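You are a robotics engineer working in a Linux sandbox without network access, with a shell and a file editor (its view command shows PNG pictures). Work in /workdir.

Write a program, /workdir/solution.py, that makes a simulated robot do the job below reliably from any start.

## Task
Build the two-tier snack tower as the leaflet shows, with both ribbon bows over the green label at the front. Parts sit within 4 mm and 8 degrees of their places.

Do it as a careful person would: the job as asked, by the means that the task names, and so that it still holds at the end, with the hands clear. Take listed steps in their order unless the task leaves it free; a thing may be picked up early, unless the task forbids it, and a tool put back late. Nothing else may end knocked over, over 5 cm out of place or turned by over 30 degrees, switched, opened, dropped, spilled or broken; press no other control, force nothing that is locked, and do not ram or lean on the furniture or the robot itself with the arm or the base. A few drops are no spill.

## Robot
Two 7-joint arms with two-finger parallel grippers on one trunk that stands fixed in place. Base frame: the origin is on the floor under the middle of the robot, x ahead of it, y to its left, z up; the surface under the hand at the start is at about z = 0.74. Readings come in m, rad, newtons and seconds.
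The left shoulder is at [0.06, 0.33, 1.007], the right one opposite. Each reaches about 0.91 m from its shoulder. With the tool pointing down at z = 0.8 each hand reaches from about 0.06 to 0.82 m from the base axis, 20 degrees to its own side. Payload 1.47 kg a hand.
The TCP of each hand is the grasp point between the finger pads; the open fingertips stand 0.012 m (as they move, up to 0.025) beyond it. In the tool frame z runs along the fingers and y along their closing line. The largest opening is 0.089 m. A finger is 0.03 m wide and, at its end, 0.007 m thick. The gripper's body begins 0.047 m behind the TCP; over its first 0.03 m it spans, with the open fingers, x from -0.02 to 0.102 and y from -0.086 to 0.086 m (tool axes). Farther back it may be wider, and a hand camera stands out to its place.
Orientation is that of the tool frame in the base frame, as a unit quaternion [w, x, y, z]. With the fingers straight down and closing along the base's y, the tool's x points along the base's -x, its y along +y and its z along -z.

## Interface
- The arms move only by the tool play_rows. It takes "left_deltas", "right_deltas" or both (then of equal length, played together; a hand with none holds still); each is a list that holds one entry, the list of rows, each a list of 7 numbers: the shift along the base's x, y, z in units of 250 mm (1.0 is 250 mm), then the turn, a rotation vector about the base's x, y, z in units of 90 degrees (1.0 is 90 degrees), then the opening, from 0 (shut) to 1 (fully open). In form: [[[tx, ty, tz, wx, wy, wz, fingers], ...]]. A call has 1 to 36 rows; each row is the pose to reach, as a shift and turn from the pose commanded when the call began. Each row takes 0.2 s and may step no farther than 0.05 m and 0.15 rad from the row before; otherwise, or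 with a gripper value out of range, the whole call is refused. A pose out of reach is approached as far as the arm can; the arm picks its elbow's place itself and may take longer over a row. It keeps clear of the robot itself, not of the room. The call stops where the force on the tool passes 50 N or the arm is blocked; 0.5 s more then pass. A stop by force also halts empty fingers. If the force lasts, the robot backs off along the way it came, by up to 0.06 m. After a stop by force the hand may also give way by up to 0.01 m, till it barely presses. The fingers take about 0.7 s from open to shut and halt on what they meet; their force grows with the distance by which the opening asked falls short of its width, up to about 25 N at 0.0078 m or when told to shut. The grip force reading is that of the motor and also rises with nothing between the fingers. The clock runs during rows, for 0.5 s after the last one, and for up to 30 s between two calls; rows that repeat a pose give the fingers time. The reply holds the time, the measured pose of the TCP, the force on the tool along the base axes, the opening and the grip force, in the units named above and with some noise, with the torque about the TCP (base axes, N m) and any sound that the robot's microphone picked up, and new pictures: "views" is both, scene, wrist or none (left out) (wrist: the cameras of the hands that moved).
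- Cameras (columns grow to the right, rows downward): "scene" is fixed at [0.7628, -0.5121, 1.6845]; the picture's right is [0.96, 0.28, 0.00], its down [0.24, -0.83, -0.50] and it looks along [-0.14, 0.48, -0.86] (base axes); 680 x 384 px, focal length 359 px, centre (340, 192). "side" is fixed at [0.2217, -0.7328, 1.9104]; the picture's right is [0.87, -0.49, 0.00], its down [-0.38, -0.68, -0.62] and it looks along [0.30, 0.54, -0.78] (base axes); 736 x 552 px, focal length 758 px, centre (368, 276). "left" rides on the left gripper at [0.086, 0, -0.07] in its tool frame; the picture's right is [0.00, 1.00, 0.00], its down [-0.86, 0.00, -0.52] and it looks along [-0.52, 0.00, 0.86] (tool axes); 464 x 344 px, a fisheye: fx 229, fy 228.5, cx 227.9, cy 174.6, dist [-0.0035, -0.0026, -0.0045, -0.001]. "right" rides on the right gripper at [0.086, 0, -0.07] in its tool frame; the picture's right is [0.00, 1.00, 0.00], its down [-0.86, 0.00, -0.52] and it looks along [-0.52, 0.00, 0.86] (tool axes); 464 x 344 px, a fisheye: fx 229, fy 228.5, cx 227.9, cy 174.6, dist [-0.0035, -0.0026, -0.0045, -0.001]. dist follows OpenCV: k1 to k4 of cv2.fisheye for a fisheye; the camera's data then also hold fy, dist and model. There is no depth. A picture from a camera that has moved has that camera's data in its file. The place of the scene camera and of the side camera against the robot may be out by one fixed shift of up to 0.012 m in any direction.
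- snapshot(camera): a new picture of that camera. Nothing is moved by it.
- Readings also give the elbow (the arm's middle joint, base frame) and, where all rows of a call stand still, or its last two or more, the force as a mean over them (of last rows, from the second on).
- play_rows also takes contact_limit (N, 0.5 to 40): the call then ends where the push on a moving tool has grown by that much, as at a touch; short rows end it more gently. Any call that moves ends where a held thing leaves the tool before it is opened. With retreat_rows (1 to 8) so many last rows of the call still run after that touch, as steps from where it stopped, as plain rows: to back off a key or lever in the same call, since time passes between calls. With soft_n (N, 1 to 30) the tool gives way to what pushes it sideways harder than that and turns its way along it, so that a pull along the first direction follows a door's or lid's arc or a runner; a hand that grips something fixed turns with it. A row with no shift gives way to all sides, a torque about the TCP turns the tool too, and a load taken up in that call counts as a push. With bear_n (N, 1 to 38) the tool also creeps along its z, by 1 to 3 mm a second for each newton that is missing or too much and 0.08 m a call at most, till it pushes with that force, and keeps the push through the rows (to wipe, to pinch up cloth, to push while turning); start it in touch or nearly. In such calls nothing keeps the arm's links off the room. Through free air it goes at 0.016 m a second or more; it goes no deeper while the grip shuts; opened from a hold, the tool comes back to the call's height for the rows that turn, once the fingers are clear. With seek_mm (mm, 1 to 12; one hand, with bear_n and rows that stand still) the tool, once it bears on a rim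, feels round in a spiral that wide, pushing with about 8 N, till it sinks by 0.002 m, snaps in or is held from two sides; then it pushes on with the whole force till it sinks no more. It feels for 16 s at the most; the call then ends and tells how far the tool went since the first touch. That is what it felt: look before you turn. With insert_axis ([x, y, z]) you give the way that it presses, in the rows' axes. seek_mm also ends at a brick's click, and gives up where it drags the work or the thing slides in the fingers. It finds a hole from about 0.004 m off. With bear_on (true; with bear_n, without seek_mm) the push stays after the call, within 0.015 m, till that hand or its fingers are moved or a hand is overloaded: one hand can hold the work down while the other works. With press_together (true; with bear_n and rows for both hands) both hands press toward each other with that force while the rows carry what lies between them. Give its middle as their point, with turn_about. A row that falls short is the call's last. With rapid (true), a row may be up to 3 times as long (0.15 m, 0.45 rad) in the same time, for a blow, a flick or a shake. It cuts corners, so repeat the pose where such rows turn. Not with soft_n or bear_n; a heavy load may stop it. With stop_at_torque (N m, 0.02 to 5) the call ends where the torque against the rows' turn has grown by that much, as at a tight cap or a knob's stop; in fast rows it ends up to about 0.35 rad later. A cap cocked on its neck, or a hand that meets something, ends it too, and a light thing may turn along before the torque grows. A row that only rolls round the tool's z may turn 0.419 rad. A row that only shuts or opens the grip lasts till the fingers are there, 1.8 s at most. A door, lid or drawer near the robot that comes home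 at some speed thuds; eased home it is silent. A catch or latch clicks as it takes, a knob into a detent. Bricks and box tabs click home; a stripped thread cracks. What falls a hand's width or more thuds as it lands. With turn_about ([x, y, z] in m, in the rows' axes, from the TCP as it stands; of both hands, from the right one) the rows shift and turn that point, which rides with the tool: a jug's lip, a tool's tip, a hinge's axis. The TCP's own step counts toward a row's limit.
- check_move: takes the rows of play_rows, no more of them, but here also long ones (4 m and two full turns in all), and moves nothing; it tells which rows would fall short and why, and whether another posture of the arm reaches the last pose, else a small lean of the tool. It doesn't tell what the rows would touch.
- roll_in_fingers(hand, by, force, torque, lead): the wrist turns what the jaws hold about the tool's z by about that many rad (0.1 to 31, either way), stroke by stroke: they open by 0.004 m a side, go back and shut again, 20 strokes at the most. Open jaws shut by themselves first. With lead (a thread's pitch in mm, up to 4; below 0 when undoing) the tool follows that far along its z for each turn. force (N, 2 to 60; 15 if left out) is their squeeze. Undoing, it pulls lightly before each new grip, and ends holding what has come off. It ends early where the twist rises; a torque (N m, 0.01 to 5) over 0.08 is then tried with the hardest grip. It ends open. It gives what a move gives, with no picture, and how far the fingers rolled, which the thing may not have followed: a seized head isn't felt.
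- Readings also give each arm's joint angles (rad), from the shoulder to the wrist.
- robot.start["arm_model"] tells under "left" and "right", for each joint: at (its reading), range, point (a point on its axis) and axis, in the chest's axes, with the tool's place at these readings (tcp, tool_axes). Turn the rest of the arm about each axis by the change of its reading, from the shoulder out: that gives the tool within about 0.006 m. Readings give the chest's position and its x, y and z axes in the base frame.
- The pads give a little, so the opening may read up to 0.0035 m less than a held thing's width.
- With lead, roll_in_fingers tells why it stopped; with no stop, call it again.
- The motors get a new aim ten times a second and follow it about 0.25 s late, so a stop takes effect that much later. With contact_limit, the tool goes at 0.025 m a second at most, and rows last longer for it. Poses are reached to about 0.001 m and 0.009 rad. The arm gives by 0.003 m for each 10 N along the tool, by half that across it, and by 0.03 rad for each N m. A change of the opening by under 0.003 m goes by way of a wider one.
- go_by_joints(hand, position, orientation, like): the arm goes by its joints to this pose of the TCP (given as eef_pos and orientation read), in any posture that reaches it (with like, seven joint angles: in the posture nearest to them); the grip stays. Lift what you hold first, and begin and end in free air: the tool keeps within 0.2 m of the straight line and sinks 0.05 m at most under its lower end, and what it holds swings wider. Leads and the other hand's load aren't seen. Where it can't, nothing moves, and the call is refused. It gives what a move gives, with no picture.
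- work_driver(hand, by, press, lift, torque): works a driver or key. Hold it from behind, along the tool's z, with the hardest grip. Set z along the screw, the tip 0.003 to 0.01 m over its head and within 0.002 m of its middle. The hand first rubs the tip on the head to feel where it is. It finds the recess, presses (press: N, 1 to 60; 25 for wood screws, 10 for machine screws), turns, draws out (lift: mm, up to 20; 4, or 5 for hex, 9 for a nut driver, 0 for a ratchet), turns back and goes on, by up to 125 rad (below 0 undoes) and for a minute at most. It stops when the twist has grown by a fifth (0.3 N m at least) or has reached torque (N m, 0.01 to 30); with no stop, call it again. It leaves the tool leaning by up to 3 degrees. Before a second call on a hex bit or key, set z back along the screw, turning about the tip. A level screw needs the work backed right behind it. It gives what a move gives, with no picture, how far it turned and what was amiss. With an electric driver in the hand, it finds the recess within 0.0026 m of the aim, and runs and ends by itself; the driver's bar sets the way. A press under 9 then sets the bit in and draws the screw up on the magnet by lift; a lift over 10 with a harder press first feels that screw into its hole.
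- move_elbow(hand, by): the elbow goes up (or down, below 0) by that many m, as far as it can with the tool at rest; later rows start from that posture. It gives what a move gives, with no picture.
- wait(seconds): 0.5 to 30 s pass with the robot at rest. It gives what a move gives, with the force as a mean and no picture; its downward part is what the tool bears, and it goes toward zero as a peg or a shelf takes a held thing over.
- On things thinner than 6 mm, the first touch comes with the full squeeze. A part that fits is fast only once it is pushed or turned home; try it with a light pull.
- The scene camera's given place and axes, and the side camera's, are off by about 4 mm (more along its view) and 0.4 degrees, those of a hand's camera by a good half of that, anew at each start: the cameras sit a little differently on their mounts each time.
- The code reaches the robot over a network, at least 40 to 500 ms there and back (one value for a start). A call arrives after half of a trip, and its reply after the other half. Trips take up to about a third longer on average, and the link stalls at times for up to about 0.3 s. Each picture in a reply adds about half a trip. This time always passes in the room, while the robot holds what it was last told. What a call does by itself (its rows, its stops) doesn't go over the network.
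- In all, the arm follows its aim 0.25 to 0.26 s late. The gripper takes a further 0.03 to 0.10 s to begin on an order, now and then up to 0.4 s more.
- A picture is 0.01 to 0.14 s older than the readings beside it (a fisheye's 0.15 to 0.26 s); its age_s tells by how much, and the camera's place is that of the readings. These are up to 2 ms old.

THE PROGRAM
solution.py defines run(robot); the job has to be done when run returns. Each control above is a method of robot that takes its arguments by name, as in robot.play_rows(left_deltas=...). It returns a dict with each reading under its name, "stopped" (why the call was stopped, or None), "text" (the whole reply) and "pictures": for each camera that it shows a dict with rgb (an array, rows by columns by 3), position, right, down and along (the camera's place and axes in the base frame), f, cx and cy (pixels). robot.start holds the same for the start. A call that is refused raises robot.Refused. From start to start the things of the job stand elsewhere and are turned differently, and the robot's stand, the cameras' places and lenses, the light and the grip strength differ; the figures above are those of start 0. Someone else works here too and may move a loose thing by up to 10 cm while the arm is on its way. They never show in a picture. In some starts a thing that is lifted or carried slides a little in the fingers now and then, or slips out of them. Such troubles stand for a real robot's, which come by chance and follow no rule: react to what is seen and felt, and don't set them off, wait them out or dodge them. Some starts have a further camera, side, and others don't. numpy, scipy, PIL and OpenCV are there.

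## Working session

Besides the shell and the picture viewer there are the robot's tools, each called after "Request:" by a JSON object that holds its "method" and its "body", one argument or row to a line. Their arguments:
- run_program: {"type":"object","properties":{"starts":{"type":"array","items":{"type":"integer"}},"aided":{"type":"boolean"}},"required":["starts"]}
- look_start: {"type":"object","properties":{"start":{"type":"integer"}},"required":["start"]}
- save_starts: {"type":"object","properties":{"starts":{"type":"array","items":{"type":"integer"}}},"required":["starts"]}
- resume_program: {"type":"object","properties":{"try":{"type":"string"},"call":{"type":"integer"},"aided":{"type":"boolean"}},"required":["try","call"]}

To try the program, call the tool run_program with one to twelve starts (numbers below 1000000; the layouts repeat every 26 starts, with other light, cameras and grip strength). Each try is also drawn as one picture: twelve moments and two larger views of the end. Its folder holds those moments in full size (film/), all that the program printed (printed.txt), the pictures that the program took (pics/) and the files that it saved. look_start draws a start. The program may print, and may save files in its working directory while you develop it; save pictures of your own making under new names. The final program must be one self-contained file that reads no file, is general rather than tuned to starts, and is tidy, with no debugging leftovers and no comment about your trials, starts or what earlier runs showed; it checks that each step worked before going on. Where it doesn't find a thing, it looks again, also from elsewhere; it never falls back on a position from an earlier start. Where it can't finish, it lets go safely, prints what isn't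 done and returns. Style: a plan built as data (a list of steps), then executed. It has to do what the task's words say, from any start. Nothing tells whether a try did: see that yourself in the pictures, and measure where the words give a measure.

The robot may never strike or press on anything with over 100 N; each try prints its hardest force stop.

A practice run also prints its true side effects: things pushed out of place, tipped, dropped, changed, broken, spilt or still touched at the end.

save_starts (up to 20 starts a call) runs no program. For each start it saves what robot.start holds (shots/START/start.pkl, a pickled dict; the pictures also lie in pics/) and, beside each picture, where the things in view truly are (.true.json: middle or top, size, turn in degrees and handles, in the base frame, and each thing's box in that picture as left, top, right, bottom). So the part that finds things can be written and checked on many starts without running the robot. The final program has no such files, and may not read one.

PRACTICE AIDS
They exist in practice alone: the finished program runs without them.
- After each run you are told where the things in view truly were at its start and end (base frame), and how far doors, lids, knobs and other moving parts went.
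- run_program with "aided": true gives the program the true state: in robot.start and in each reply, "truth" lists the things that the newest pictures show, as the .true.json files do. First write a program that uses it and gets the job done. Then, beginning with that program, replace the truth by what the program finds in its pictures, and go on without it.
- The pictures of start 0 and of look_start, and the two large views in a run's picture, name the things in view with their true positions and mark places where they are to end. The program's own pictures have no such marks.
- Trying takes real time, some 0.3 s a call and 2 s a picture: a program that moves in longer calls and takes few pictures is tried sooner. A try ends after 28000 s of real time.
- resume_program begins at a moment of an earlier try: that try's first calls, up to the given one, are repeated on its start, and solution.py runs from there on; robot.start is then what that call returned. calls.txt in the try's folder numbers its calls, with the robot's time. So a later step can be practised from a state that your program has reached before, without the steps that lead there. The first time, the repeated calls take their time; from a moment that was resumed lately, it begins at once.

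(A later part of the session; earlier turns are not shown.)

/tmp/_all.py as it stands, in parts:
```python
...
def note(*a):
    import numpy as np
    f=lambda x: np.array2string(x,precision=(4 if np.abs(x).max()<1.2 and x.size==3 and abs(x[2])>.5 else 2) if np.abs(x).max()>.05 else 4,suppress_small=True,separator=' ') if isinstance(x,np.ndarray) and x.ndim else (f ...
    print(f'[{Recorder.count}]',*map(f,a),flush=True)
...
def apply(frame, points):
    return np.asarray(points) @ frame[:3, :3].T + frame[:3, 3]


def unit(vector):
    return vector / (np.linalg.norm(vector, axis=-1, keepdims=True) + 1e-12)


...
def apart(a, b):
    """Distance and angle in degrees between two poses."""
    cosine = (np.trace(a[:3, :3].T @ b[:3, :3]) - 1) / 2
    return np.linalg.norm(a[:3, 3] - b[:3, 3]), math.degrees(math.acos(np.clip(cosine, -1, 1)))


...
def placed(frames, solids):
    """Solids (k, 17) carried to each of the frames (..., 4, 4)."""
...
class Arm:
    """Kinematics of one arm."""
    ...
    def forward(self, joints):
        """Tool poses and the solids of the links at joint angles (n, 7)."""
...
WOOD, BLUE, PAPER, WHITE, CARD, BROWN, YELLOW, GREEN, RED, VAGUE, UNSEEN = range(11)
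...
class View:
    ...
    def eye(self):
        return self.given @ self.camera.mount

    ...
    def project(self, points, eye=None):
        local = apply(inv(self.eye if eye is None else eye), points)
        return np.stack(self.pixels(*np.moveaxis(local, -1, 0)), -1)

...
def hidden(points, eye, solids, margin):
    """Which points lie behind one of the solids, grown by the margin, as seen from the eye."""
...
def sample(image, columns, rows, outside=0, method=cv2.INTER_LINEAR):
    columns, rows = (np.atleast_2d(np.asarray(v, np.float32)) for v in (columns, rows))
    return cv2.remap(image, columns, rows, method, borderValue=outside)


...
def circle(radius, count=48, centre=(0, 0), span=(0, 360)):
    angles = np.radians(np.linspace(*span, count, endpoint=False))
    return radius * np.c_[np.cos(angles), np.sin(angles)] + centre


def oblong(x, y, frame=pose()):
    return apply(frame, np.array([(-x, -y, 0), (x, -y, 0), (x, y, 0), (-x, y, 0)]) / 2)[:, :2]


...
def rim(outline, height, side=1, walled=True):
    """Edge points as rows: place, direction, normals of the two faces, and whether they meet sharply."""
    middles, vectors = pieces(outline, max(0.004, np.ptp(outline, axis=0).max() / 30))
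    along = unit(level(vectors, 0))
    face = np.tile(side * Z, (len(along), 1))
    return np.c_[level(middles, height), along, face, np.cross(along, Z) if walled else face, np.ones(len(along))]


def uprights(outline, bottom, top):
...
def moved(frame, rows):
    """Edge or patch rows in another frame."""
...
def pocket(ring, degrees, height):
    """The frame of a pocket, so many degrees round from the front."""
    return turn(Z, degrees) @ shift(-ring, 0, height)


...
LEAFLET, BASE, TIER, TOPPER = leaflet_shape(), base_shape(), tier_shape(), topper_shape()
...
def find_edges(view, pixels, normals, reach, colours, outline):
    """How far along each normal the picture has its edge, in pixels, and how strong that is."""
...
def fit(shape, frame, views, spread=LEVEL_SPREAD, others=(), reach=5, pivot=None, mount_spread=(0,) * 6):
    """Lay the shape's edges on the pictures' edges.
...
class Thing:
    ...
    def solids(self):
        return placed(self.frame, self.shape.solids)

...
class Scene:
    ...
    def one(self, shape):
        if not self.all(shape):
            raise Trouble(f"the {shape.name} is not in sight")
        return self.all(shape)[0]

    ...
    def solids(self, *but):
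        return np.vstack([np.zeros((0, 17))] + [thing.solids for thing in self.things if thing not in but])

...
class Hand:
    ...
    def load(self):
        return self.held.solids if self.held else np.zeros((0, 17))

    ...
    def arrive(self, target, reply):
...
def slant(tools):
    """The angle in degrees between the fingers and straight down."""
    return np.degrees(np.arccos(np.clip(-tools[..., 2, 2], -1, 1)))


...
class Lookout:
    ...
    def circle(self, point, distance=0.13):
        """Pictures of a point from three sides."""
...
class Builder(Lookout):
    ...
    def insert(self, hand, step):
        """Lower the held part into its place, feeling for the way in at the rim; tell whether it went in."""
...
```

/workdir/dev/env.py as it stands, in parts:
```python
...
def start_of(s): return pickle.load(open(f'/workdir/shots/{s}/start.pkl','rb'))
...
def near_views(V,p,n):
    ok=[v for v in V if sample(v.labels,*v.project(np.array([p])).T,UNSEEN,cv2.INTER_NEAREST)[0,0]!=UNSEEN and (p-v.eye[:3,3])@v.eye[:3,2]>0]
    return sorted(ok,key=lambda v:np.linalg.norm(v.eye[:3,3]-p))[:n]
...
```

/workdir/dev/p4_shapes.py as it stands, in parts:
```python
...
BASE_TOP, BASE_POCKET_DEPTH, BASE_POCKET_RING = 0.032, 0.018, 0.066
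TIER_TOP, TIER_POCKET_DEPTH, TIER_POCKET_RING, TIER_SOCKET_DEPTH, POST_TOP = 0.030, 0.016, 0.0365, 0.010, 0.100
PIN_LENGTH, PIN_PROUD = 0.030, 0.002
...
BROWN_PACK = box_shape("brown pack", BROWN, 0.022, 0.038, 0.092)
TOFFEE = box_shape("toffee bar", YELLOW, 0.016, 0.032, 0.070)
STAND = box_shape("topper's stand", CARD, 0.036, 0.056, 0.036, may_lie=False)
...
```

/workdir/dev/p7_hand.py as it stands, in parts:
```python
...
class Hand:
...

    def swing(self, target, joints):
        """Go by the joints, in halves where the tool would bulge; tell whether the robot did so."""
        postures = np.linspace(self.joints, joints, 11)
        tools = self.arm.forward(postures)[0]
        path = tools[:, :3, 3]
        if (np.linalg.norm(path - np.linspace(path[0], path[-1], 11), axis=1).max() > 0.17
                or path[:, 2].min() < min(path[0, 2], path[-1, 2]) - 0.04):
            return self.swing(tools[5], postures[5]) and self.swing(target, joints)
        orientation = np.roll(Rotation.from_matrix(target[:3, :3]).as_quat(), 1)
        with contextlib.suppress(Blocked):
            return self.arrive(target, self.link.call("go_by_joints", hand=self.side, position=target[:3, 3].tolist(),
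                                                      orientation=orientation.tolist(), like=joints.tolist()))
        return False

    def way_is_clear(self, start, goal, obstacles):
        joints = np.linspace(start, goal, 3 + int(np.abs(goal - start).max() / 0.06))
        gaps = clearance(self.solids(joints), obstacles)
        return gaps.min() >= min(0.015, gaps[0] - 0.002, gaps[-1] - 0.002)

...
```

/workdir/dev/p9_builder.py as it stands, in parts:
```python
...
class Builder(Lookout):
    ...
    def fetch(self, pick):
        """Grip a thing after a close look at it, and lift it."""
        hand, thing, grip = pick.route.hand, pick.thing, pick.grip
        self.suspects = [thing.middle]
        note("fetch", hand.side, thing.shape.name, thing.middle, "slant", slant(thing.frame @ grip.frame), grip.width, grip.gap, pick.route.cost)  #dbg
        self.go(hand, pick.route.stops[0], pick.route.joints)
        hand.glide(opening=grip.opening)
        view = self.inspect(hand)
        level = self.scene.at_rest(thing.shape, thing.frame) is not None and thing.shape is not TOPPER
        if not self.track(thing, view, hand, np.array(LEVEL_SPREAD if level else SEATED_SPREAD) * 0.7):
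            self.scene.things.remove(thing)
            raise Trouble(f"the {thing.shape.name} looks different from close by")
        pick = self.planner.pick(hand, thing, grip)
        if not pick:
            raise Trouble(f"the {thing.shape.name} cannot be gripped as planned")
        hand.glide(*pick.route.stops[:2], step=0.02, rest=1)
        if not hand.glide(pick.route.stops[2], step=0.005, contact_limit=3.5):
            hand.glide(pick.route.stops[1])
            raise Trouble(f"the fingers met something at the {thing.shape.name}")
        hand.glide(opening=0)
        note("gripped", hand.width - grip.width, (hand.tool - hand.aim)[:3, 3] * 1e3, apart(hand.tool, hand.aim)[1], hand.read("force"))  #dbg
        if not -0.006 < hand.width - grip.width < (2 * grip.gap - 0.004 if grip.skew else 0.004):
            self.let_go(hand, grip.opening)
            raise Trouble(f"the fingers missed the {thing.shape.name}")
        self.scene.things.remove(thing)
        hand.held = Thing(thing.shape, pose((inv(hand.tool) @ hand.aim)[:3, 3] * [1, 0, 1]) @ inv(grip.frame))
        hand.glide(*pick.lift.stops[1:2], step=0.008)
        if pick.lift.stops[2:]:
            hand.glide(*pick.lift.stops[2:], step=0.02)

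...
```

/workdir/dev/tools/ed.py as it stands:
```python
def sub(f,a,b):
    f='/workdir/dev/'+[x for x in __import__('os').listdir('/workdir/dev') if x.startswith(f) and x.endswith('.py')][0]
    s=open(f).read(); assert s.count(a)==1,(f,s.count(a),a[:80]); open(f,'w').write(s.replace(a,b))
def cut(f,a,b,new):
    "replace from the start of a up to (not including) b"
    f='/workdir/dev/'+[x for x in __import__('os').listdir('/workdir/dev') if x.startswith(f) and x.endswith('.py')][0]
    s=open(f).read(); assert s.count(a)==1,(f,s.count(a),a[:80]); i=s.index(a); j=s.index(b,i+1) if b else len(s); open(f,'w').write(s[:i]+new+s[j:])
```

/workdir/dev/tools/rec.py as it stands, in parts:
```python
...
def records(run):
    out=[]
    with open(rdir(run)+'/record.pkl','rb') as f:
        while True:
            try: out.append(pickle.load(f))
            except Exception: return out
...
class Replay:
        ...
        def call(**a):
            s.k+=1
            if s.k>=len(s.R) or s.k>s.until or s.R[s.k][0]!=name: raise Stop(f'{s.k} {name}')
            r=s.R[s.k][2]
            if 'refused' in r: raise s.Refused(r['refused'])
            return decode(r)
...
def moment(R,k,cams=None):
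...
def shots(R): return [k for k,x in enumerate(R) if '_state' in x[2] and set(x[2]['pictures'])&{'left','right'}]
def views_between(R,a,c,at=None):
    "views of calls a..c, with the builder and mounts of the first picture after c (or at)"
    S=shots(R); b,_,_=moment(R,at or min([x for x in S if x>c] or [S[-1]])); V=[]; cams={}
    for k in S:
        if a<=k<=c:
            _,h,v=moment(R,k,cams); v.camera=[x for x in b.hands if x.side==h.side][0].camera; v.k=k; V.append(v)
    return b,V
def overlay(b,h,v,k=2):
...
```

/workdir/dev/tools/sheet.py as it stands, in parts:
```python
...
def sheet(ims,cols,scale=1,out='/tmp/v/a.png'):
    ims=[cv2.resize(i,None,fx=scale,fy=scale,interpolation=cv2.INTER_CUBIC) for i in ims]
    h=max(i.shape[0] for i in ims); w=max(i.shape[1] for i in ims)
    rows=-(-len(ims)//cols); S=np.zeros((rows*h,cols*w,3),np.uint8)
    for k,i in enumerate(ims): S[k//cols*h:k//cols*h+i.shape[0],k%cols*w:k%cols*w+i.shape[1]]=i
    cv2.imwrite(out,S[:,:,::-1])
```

```bash
cd /workdir/dev; cat > /tmp/t6.py <<'EOF'
import sys,time; sys.path.insert(0,'/workdir/dev/tools')
from rec import *
np.set_printoptions(precision=2)
st=start_of(0); arms={h:Arm(st,h) for h in('left','right')}; rows=[]; seen=set(); C=collections.Counter()
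for run,k,h,a,b,o,w,f,res,dt in pickle.load(open('/tmp/swings.pkl','rb')):
    key=(tuple(a.round(1)),tuple(b.round(1)))
    if key in seen: continue
    seen.add(key); held=f>8; flip=a[5]*b[5]<0; C[(bool(held),bool(flip),res is None)]+=1
    Q=np.linspace(a,b,31); T,L=arms[h].forward(Q); z=T[:,:3,2]; ang=lambda u,v: np.degrees(np.arccos(np.clip(u@v,-1,1)))
    rows.append((held,res is None,ang(z,z[0]).max(),slant(T).max()-slant(T)[0],np.abs(a-b)[:6].max()))
    if held and (flip!=(res is None)): print(run,k,h[0],'REF' if res is None else 'ok',a,b,round(dt,1),round(ang(z,z[0]).max()),slant(T)[[0,-1]])
print(C); rows=np.array(rows)
print(np.sort(rows[(rows[:,0]==1)&(rows[:,1]==0),2])[-25:].round()); print(np.sort(rows[(rows[:,0]==1)&(rows[:,1]==1),2]).round())
EOF
python3 /tmp/t6.py | cut -c1-200 | head -50
```

```text
_start0 217 l REF [-0.08  0.89  0.01  1.    0.81  0.98  1.71] [ 1.    0.54 -0.    0.91 -0.04  2.18 -0.06] 0 73 [44.98 27.84]
start19 460 r REF [ 1.25  0.33  0.02  1.8  -0.94  1.03  1.86] [0.79 0.76 0.01 1.1  0.07 2.06 0.11] 0 82 [44.95 45.  ]
_start5 135 l ok [ 0.54  0.43 -0.53  1.65  1.06  0.13 -0.67] [-0.13  0.11  0.87  2.62 -0.5  -0.33  0.2 ] 3.9 47 [59.69 45.  ]
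_start9 249 r REF [ 1.53 -1.06  0.1   2.57  1.59 -1.16 -0.67] [ 1.53 -1.36  0.1   2.57  1.59 -1.16 -0.67] 0 8 [ 94.97 102.43]
_start9 253 r REF [ 1.75 -0.96  0.02  2.32  1.55 -1.33 -0.84] [ 1.75 -1.26  0.02  2.32  1.55 -1.33 -0.84] 0 4 [94.98 98.86]
_start9 261 r ok [ 1.14 -1.12 -0.06  2.    2.06 -0.83 -1.2 ] [ 0.57 -1.05 -0.03  2.3   1.03  0.34 -0.6 ] 2.1 26 [97.59 97.94]
_start9 262 r ok [ 1.67 -0.99 -0.17  1.92  1.95 -0.75 -1.99] [ 0.84 -0.98 -0.08  2.26  0.97  0.38 -0.99] 1.4 19 [98.09 95.16]
_start9 263 r ok [ 2.01 -0.97 -0.25  1.83  1.98 -0.81 -2.5 ] [ 1.01 -0.97 -0.12  2.21  0.99  0.35 -1.25] 1.3 22 [95.11 98.69]
_start9 264 r ok [ 2.37 -1.04 -0.21  1.81  1.74 -0.97 -2.65] [ 1.19 -1.   -0.11  2.2   0.87  0.27 -1.33] 1.0 24 [ 98.57 101.88]
_start9 265 r ok [ 2.38 -0.98 -0.16  1.77  1.78 -0.91 -2.81] [ 1.19 -0.98 -0.08  2.19  0.89  0.3  -1.4 ] 1.0 21 [101.85 100.01]
_start9 266 r ok [ 2.4  -0.94 -0.18  1.75  1.83 -0.89 -2.92] [ 1.2  -0.96 -0.09  2.17  0.92  0.31 -1.46] 0.9 21 [100.04  99.81]
_start9 267 r ok [ 2.4  -0.94 -0.21  1.74  1.85 -0.86 -2.97] [ 1.2  -0.96 -0.1   2.17  0.93  0.33 -1.49] 0.9 21 [100.    99.95]
_start9 268 r ok [ 2.42 -0.95 -0.21  1.73  1.86 -0.87 -3.  ] [ 1.21 -0.96 -0.1   2.16  0.93  0.32 -1.5 ] 0.8 22 [100.12 100.7 ]
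_start9 272 r ok [ 2.42 -0.93 -0.2   1.7   1.86 -0.87 -3.04] [ 1.21 -0.95 -0.1   2.15  0.93  0.32 -1.52] 0.9 22 [100.73 100.91]
_start9 274 r ok [ 2.43 -0.93 -0.2   1.69  1.86 -0.88 -3.05] [ 1.21 -0.95 -0.1   2.14  0.93  0.32 -1.53] 0.8 22 [100.81 101.24]
_start9 277 r ok [ 2.43 -0.94 -0.2   1.7   1.86 -0.87 -3.05] [ 1.21 -0.95 -0.1   2.15  0.93  0.32 -1.53] 0.9 22 [100.61 100.89]
Counter({(False, False, False): 352, (True, False, False): 224, (False, True, False): 105, (True, True, True): 48, (True, True, False): 12, (True, False, True): 4, (False, False, True): 1, (False, Tru
[32. 33. 35. 35. 35. 45. 45. 45. 45. 45. 45. 46. 47. 48. 48. 50. 51. 52. 54. 67. 67. 68. 70. 70. 72.]
[ 4.  8. 16. 16. 20. 20. 20. 25. 25. 25. 26. 26. 26. 28. 29. 30. 30. 30. 30. 31. 31. 31. 31. 31. 32. 33. 40. 41. 41. 41. 41. 41. 44. 44. 47. 48. 48. 48. 51.
 52. 52. 52. 52. 54. 55. 55. 55. 55. 57. 63. 73. 82.]
```

```bash
cd /workdir/dev; cat > /tmp/t6.py <<'EOF'
import sys,time; sys.path.insert(0,'/workdir/dev/tools')
from rec import *
np.set_printoptions(precision=2,linewidth=200)
st=start_of(0); arms={h:Arm(st,h) for h in('left','right')}; rows=[]; seen=set()
ang=lambda u,v: np.degrees(np.arccos(np.clip(u@v,-1,1)))
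for run,k,h,a,b,o,w,f,res,dt in pickle.load(open('/tmp/swings.pkl','rb')):
    key=(tuple(a.round(1)),tuple(b.round(1)))
    if key in seen or f<8 or (run=='_start9' and k>246): continue
    seen.add(key)
    Q=np.linspace(a,b,31); T,L=arms[h].forward(Q); g=T[:,2,:3]; z=T[:,:3,2]
    rows.append((res is None,ang(g[0],g[-1]),ang(g,g[0]).max(),np.minimum(ang(g,g[0]),ang(g,g[-1])).max(),a[5]*b[5]<0,np.abs(a-b)[5],np.abs(a-b)[4],dt,0 if res is None else np.abs(res-b).max(),k))
rows=np.array(rows)
for j in (1,2,3,5,6):
    print(j,'ok ',np.sort(rows[rows[:,0]==0,j])[-16:].round(1)); print(j,'ref',np.sort(rows[rows[:,0]==1,j])[:22].round(1))
print(rows[(rows[:,0]==0)&((rows[:,8]>.15)|(rows[:,4]>0))])
EOF
python3 /tmp/t6.py | cut -c1-200 | head -50
```

```text
1 ok  [44.9 45.  45.  45.  45.2 45.5 48.4 48.8 53.4 63.7 63.8 66.6 66.7 74.  90.  90.1]
1 ref [ 0.   0.1  0.1  0.1  0.2  0.2  5.5  5.8 10.  10.  10.  14.3 16.6 17.2 17.4 17.9 24.  24.4 30.3 30.4 30.5 36. ]
2 ok  [44.9 45.  45.  45.  45.2 45.5 53.4 54.5 54.9 63.7 63.8 66.6 66.7 74.  90.  90.1]
2 ref [ 7.2  7.7 15.4 16.2 16.2 16.6 17.4 17.9 19.6 19.6 19.8 24.  24.4 25.  25.2 25.3 25.4 27.2 30.4 30.4 30.5 36. ]
3 ok  [22.7 24.9 26.1 27.3 27.4 27.5 28.1 30.7 31.1 32.3 32.3 33.2 33.3 43.7 57.6 58.8]
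3 ref [ 6.9  6.9  7.2  7.7  8.1 10.2 10.6 10.8 13.  13.5 14.4 14.7 15.  15.2 15.2 17.1 17.2 17.6 17.7 17.7 18.  18. ]
5 ok  [0.8 0.8 0.8 0.9 0.9 1.  1.  1.  1.  1.  1.1 1.1 1.1 1.1 1.1 1.1]
5 ref [1.  1.  1.  1.  1.  1.  1.  1.  1.1 1.1 1.1 1.1 1.1 1.1 1.1 1.1 1.1 1.1 1.1 1.2 1.2 1.2]
6 ok  [0.9 0.9 0.9 0.9 0.9 0.9 1.1 1.2 1.2 1.2 1.2 1.6 1.6 1.7 2.1 2.1]
6 ref [0.6 0.6 0.6 0.7 0.9 0.9 0.9 0.9 0.9 0.9 0.9 0.9 0.9 0.9 1.  1.  1.  1.  1.1 1.1 1.2 1.2]
[[  0.     0.11   1.11   1.03   0.     0.18   0.     3.4    0.17 301.  ]
 [  0.    33.2   33.2   22.05   0.     0.68   0.72   0.8    1.98 492.  ]
 [  0.    32.9   32.9   16.61   0.     0.66   0.73   0.8    1.11 264.  ]
 [  0.     0.08   0.09   0.05   0.     0.17   0.01   2.     0.21 419.  ]
 [  0.     1.37   1.37   0.75   0.     0.25   0.04   1.9    0.21 420.  ]
 [  0.     0.7    0.7    0.35   0.     0.47   0.01   2.1    0.17 438.  ]
 [  0.     0.16   0.16   0.08   0.     0.17   0.01   1.2    0.33 439.  ]
 [  0.    17.26  17.26   8.43   1.     0.46   1.56   3.9    0.11 135.  ]
 [  0.    17.19  17.19   8.59   0.     0.     0.     1.9    0.48 246.  ]]
```

```bash
cd /workdir/dev; python3 - <<'EOF'
import sys; sys.path.insert(0,'tools')
from ed import *
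cut('p7','    def swing(','    def way_is_clear','''    def legs(self, start, goal):
        """Postures that part a move by the joints so that the tool does not bulge and a load does not swing far."""
        postures = np.linspace(start, goal, 11)
        path = self.arm.forward(postures)[0][:, :3, 3]
        if (np.linalg.norm(path - np.linspace(path[0], path[-1], 11), axis=1).max() > 0.15
                or path[:, 2].min() < min(path[0, 2], path[-1, 2]) - 0.04
                or (self.held and abs(goal[5] - start[5]) > 0.75)):
            return self.legs(start, postures[5]) + self.legs(postures[5], goal)
        return [goal]

    def swing(self, target, joints):
        """Go to a pose by the joints; tell whether the robot did so, in the posture that was asked."""
        postures = self.legs(self.joints, joints)
        for tool, posture in zip([*self.arm.forward(postures)[0][:-1], target], postures):
            orientation = np.roll(Rotation.from_matrix(tool[:3, :3]).as_quat(), 1)
            try:
                reply = self.link.call("go_by_joints", hand=self.side, position=tool[:3, 3].tolist(),
                                       orientation=orientation.tolist(), like=posture.tolist())
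            except Blocked:
                return False
            if np.abs(self.joints - posture).max() > 0.4: note("posture", self.joints, posture)  #dbg
            if not self.arrive(tool, reply) or np.abs(self.joints - posture)[:4].max() > 0.6:
                return False
        return True

''')
EOF
cat > /tmp/t7.py <<'EOF'
import sys,time; sys.path.insert(0,'/workdir/dev/tools')
from rec import *
from scipy.optimize import minimize
def tier(top,rw,ring,px,py,post,rp):
    holes = [oblong(px,py, pocket(ring, a, 0)) for a in range(0, 360, 90)]
    white, p = circle(rw, 64), circle(rp, 32)
    edges = [rim(hole, top, walled=False) for hole in holes] + [rim(white, top), rim(p, post), uprights(p, .04, post), rim(circle(0.0035, 12), post, walled=False)]
    import copy; s=copy.copy(TIER); s.edges=np.vstack(edges); return s
sets=[]
for run in ('014_start0','014_start5','014_start19'):
    R=records(run); S=shots(R); k0=[k for k in S if any(t[0]=='upper tier' for t in R[k][2]['_state']['things'])][0]
    b,V=views_between(R,0,k0-1); t=b.scene.one(TIER); V=near_views(V,t.middle,7)
    ks=[k for k in S if R[k][2]['_state']['hands']['right'][1] and R[k][2]['_state']['hands']['right'][1][0]=='upper tier']
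    kk=max(k for k in S if k<ks[0]); V.append(moment(R,kk)[2]); sets.append((t.frame,V)); del R
P0=np.array([.030,.058,.0365,.018,.034,.1,.013])
P=P0.copy()
for it in range(3):
    J=[];r=[]
    for F,V in sets:
        sh=tier(*P); f=fit(sh,F,V); F=f.frame; print(round(f.support,3),F[:3,3],end=' ')
        for v in V:
            oth=placed(F,TIER.solids[3:]); eye=v.eye[:3,3]
            E=moved(F,sh.edges); sight=unit(eye-E[:,:3]); a,bb=(sight*E[:,6:9]).sum(1),(sight*E[:,9:12]).sum(1)
            ch=(((E[:,12]>0)&(np.minimum(a,bb)>.08))|((np.maximum(a,bb)>.05*E[:,12])&(np.minimum(a,bb)<=0)))&~hidden(E[:,:3],eye,oth,-.001)
            p=v.project(E[:,:3]); ch&=sample(v.labels,*p.T,UNSEEN,cv2.INTER_NEAREST)[0]!=UNSEEN
            if not ch.any(): continue
            n=unit(v.project(E[:,:3]+.001*E[:,3:6])-p)[:,::-1]*[1,-1]
            m,s=find_edges(v,p[ch],n[ch],2.5,sh.colours,np.zeros(ch.sum()))
            cols=[]
            for j in range(7):
                d=np.zeros(7); d[j]=1e-5; e2=tier(*(P+d)).edges
                if len(e2)!=len(E): e2=tier(*(P-d)).edges; d=-d
                cols.append(((v.project(apply(F,e2[:,:3]))-p)*n).sum(1)[ch]/d[j])
            w=np.clip(s/12,0,1)/(1+m**2); J.append(np.array(cols).T*w[:,None]); r.append(m*w)
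    P=P+np.linalg.lstsq(np.vstack(J),np.concatenate(r),rcond=None)[0]*1.3; print(P*1e3)
EOF
python3 /tmp/t7.py
```

```text
0.733 [ 0.6896 -0.1996  0.749 ] 0.722 [ 0.6907 -0.1505  0.749 ] 0.773 [ 0.6877 -0.2634  0.749 ] [32.0303 57.8941 35.9874 17.8716 33.9704 99.8363 13.0451]
0.903 [ 0.6895 -0.1995  0.749 ] 0.911 [ 0.6906 -0.1503  0.749 ] 0.898 [ 0.6875 -0.2632  0.749 ] [31.9012 57.8816 36.0332 17.8714 33.9808 99.8542 13.0475]
0.904 [ 0.6895 -0.1995  0.749 ] 0.912 [ 0.6906 -0.1503  0.749 ] 0.899 [ 0.6875 -0.2632  0.749 ] [31.9015 57.8844 36.0281 17.876  33.9791 99.8517 13.0476]
```

```bash
cd /workdir/dev; sed -i 's/= 0.030, 0.016, 0.0365, 0.010, 0.100/= 0.032, 0.014, 0.036, 0.010, 0.100/' p4_shapes.py; python3 tools/rec.py 014_start0 329 331 357 415 622 624 -n; python3 -c "
import cv2; im=cv2.imread('/tmp/v/a.png'); print(im.shape)"
```

```text
(1548, 1392, 3)
```

View /tmp/v/a.png

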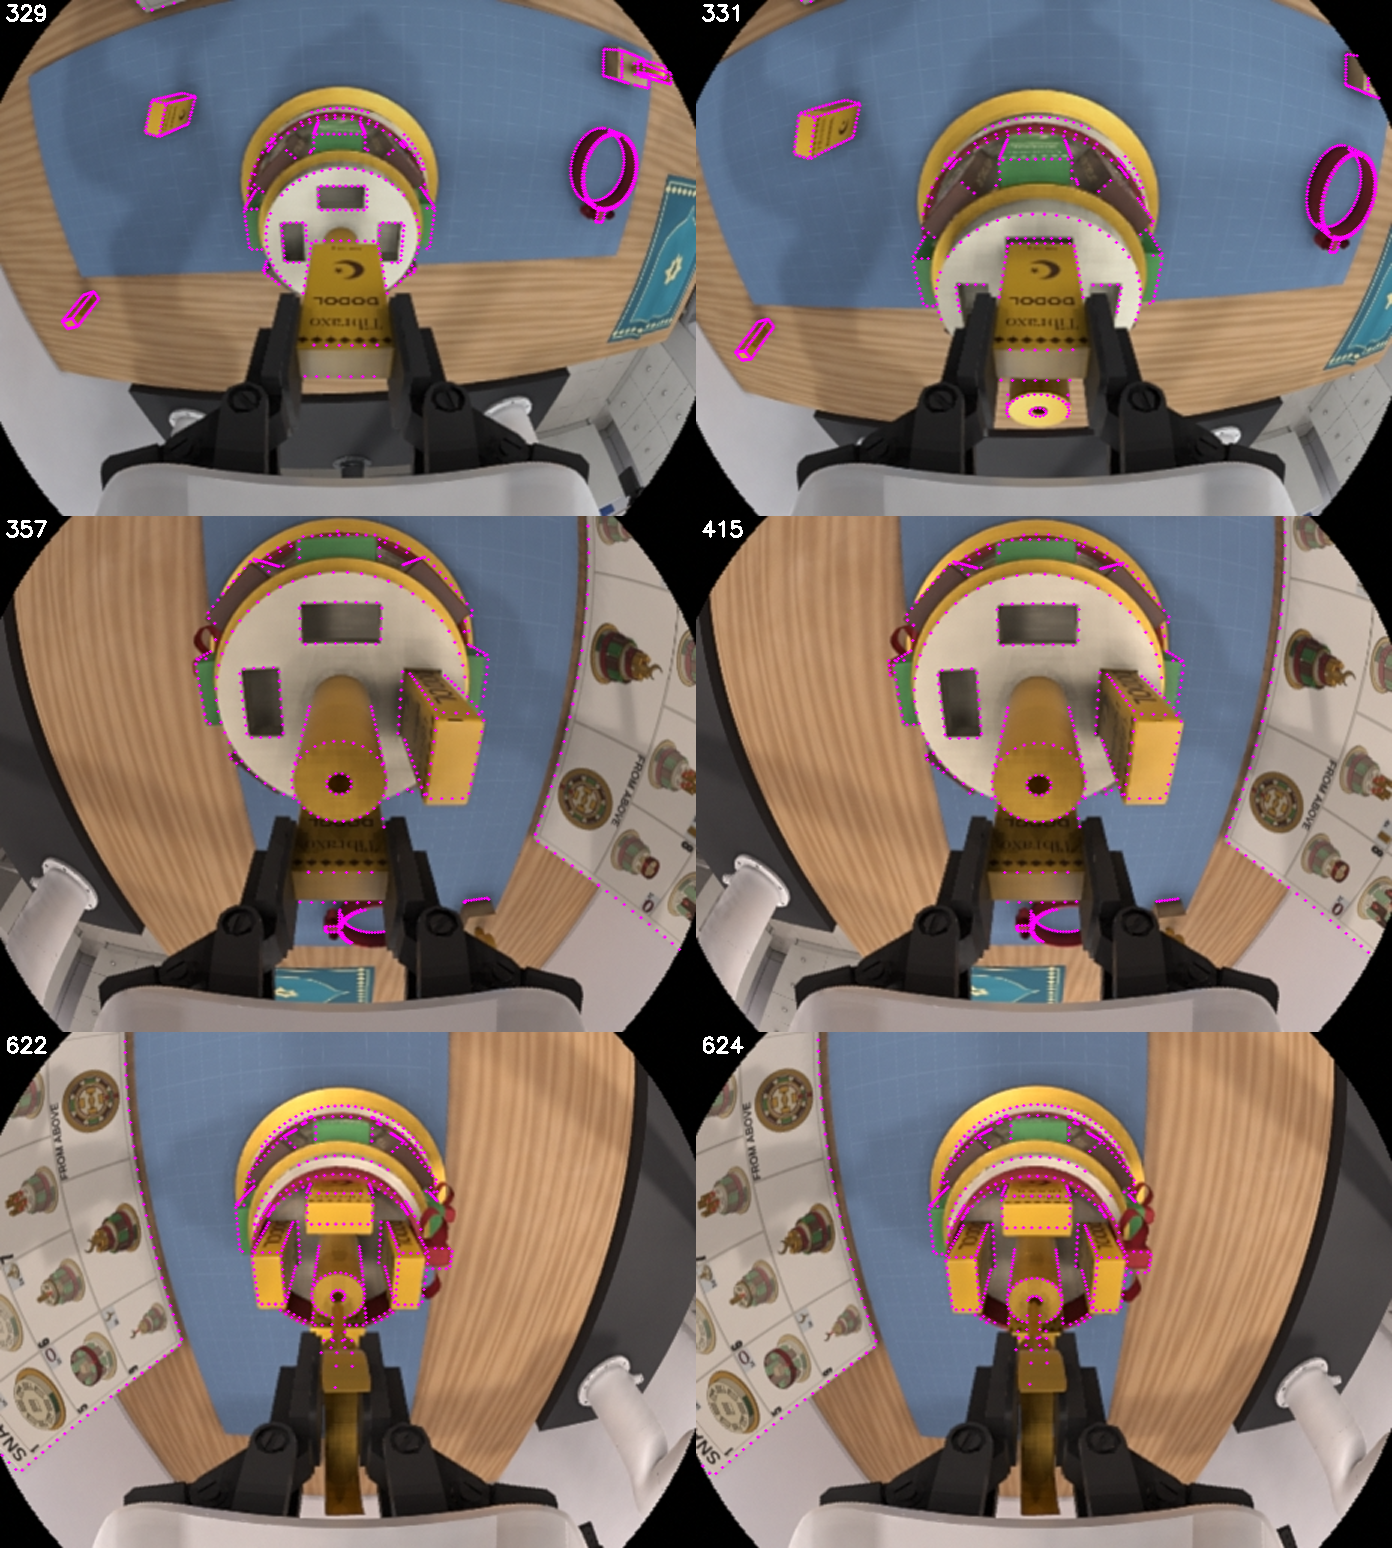

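```bash
cd /workdir/dev; cat > /tmp/t8.py <<'EOF'
import sys,time; sys.path.insert(0,'/workdir/dev/tools')
from rec import *
for run in ('014_start0','014_start19'):
    R=records(run)
    for k,(n,a,r) in enumerate(R):
        if 'seek_mm' in a: print(k,round(r['clock']-R[k-1][2]['clock'],1),[l[:150] for l in r['text'].split('\n') if not l.startswith(('left','right','clock','chest'))])
    del R
EOF
python3 /tmp/t8.py | cut -c1-260; grep -E 'INSERT|SOUGHT' ../runs/014_start{0,5,9,19}/printed.txt | grep -v toffee | cut -d: -f2 | cut -c1-100 | awk '{print}' | grep -o '\[[^]]*\] [0-9.]* \[' | awk '{gsub(/[][]/," "); printf "%s ", $3} END{print ""}'
```

```text
59 17.6 ['the right tool went since the first touch: [-0.0042, -0.0098, -0.0002]']
113 3.8 ['the left tool went since the first touch: [-0.0012, -0.0006, -0.0169]', 'stopped in row 5 (left hand): it sank and bears again, or is held from two sides; the commanded pose is now the measured one']
188 3.7 ['the right tool went since the first touch: [0.0003, 0.0004, -0.0166]', 'stopped in row 5 (right hand): it sank and bears again, or is held from two sides; the commanded pose is now the measured one']
334 17.2 ['the left tool went since the first touch: [-0.0002, 0.0003, 0.0]']
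339 11.0 ['the left tool went since the first touch: [0.0046, -0.0009, -0.0136]', 'stopped in row 5 (left hand): it sank and bears again, or is held from two sides; the commanded pose is now the measured one']
360 17.2 ['the right tool went since the first touch: [-0.0014, -0.0009, 0.0001]']
379 12.9 ['the right tool went since the first touch: [-0.0014, -0.0051, -0.0137]', 'stopped in row 5 (right hand): it sank and bears again, or is held from two sides; the commanded pose is now the measured one']
398 17.2 ['the right tool went since the first touch: [0.0044, 0.0027, 0.0005]']
418 17.2 ['the right tool went since the first touch: [0.0001, 0.0, -0.0003]']
423 17.2 ['the right tool went since the first touch: [0.0033, -0.0018, -0.0001]']
428 17.2 ['the right tool went since the first touch: [0.0022, -0.0019, -0.0002]']
469 17.2 ['the left tool went since the first touch: [0.0012, -0.0036, 0.0001]']
474 17.0 ['the left tool went since the first touch: [0.0043, 0.0008, 0.0005]']
627 17.2 ['the right tool went since the first touch: [-0.0008, 0.0004, -0.0043]']
74 4.1 ['the right tool went since the first touch: [0.0002, 0.0002, -0.0161]', 'stopped in row 5 (right hand): it sank and bears again, or is held from two sides; the commanded pose is now the measured one']
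93 3.7 ['the right tool went since the first touch: [-0.0006, -0.0009, -0.0169]', 'stopped in row 5 (right hand): it sank and bears again, or is held from two sides; the commanded pose is now the measured one']
325 2.7 ['the right tool went since the first touch: [0.0012, -0.0002, -0.0063]', 'stopped in row 5 (right hand): it sank and bears again, or is held from two sides; the commanded pose is now the measured one']
345 16.7 ['the right tool went since the first touch: [0.0058, -0.0027, -0.0138]', 'stopped in row 5 (right hand): it sank and bears again, or is held from two sides; the commanded pose is now the measured one']
401 17.2 ['the right tool went since the first touch: [0.0023, 0.0005, -0.0003]']
406 17.1 ['the right tool went since the first touch: [0.0021, 0.0035, 0.0013]']
411 17.2 ['the right tool went since the first touch: [0.0041, 0.0016, 0.0001]']
416 17.2 ['the right tool went since the first touch: [0.0041, 0.0007, 0.0004]']
445 6.1 ['the right tool went since the first touch: [-0.0007, 0.0025, -0.0123]', 'stopped in row 5 (right hand): it sank and bears again, or is held from two sides; the commanded pose is now the measured one']
15.76 -0.46 -1.47 -0.15 16.02 -1.38 -1.55 0.08 -0.43 16.62 -0.28 -0.6209 -0.47 2.04 15.86 2.35 16.52 4.63 20.12 16.15 16.21 16.73 15.79 16.44 1.71 26.94 22.54 -0.7629 -0.46 -0.25 -0.9014 -0.9878 -0.2 0.26 0.16 16.41 -0.29 -0.5616 -0.32 1.44 14.45 -1.36 15.73 0.03 -1.0048 -0.7578 16.19 -1.0072 16.21 -0.27 16. -0.8996 4.79 -2.02 -0.19 -1.21 -0.79 -0.6306 -0.14 -0.47 -0.17 9.01 1.52 2.83 19.35 21.61 20.39 20.82 2.7 
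```

```bash
cd /workdir/dev; cat > /tmp/t9.py <<'EOF'
import sys,time; sys.path.insert(0,'/workdir/dev/tools')
from rec import *
# collect held pictures with the pose expected right after the pick
out=[]
for run in ('014_start0','014_start5','014_start9','014_start19'):
    R=records(run); cams={}; first=None; touched=False; S=set(shots(R))
    for k,(n,a,r) in enumerate(R[:640]):
        if 'contact_limit' in a or 'seek_mm' in a: touched=True
        if k not in S or (run[-2:]=='t9' and k>230) or (run[-1]=='5' and k>300) or (run[-2:]=='19' and k>495): continue
        st=r['_state']; side=list(r['pictures'])[0]; held=st['hands'][side][1]
        if not held: first=None if not any(x[1] for x in st['hands'].values()) else first; continue
        if first is None: first=held; touched=False; idx=0
        if touched: continue
        out.append((run[-7:],k,idx,first,{0:R[0],k:R[k]})); idx+=1
    del R
pickle.dump(out,open('/tmp/held.pkl','wb')); print(len(out))
ims=[]
for run,k,idx,first,R in out:
    if first[0]=='toffee bar' and len(ims)<8 and idx<2:
        b,h,v=moment(R,k); sh=h.held.shape
        F=min((first[1]@s for s in sh.symmetries),key=lambda f:apart(f,h.held.frame)[1]); h.held.frame=F; b.scene.things=[]
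        im=overlay(b,h,v,3)[120*3:290*3,175*3:285*3].copy(); cv2.putText(im,run[-2:]+' '+str(k),(5,20),0,.6,(255,255,255),2); ims.append(im)
sheet(ims,4)
EOF
python3 /tmp/t9.py
```

```text
122
```

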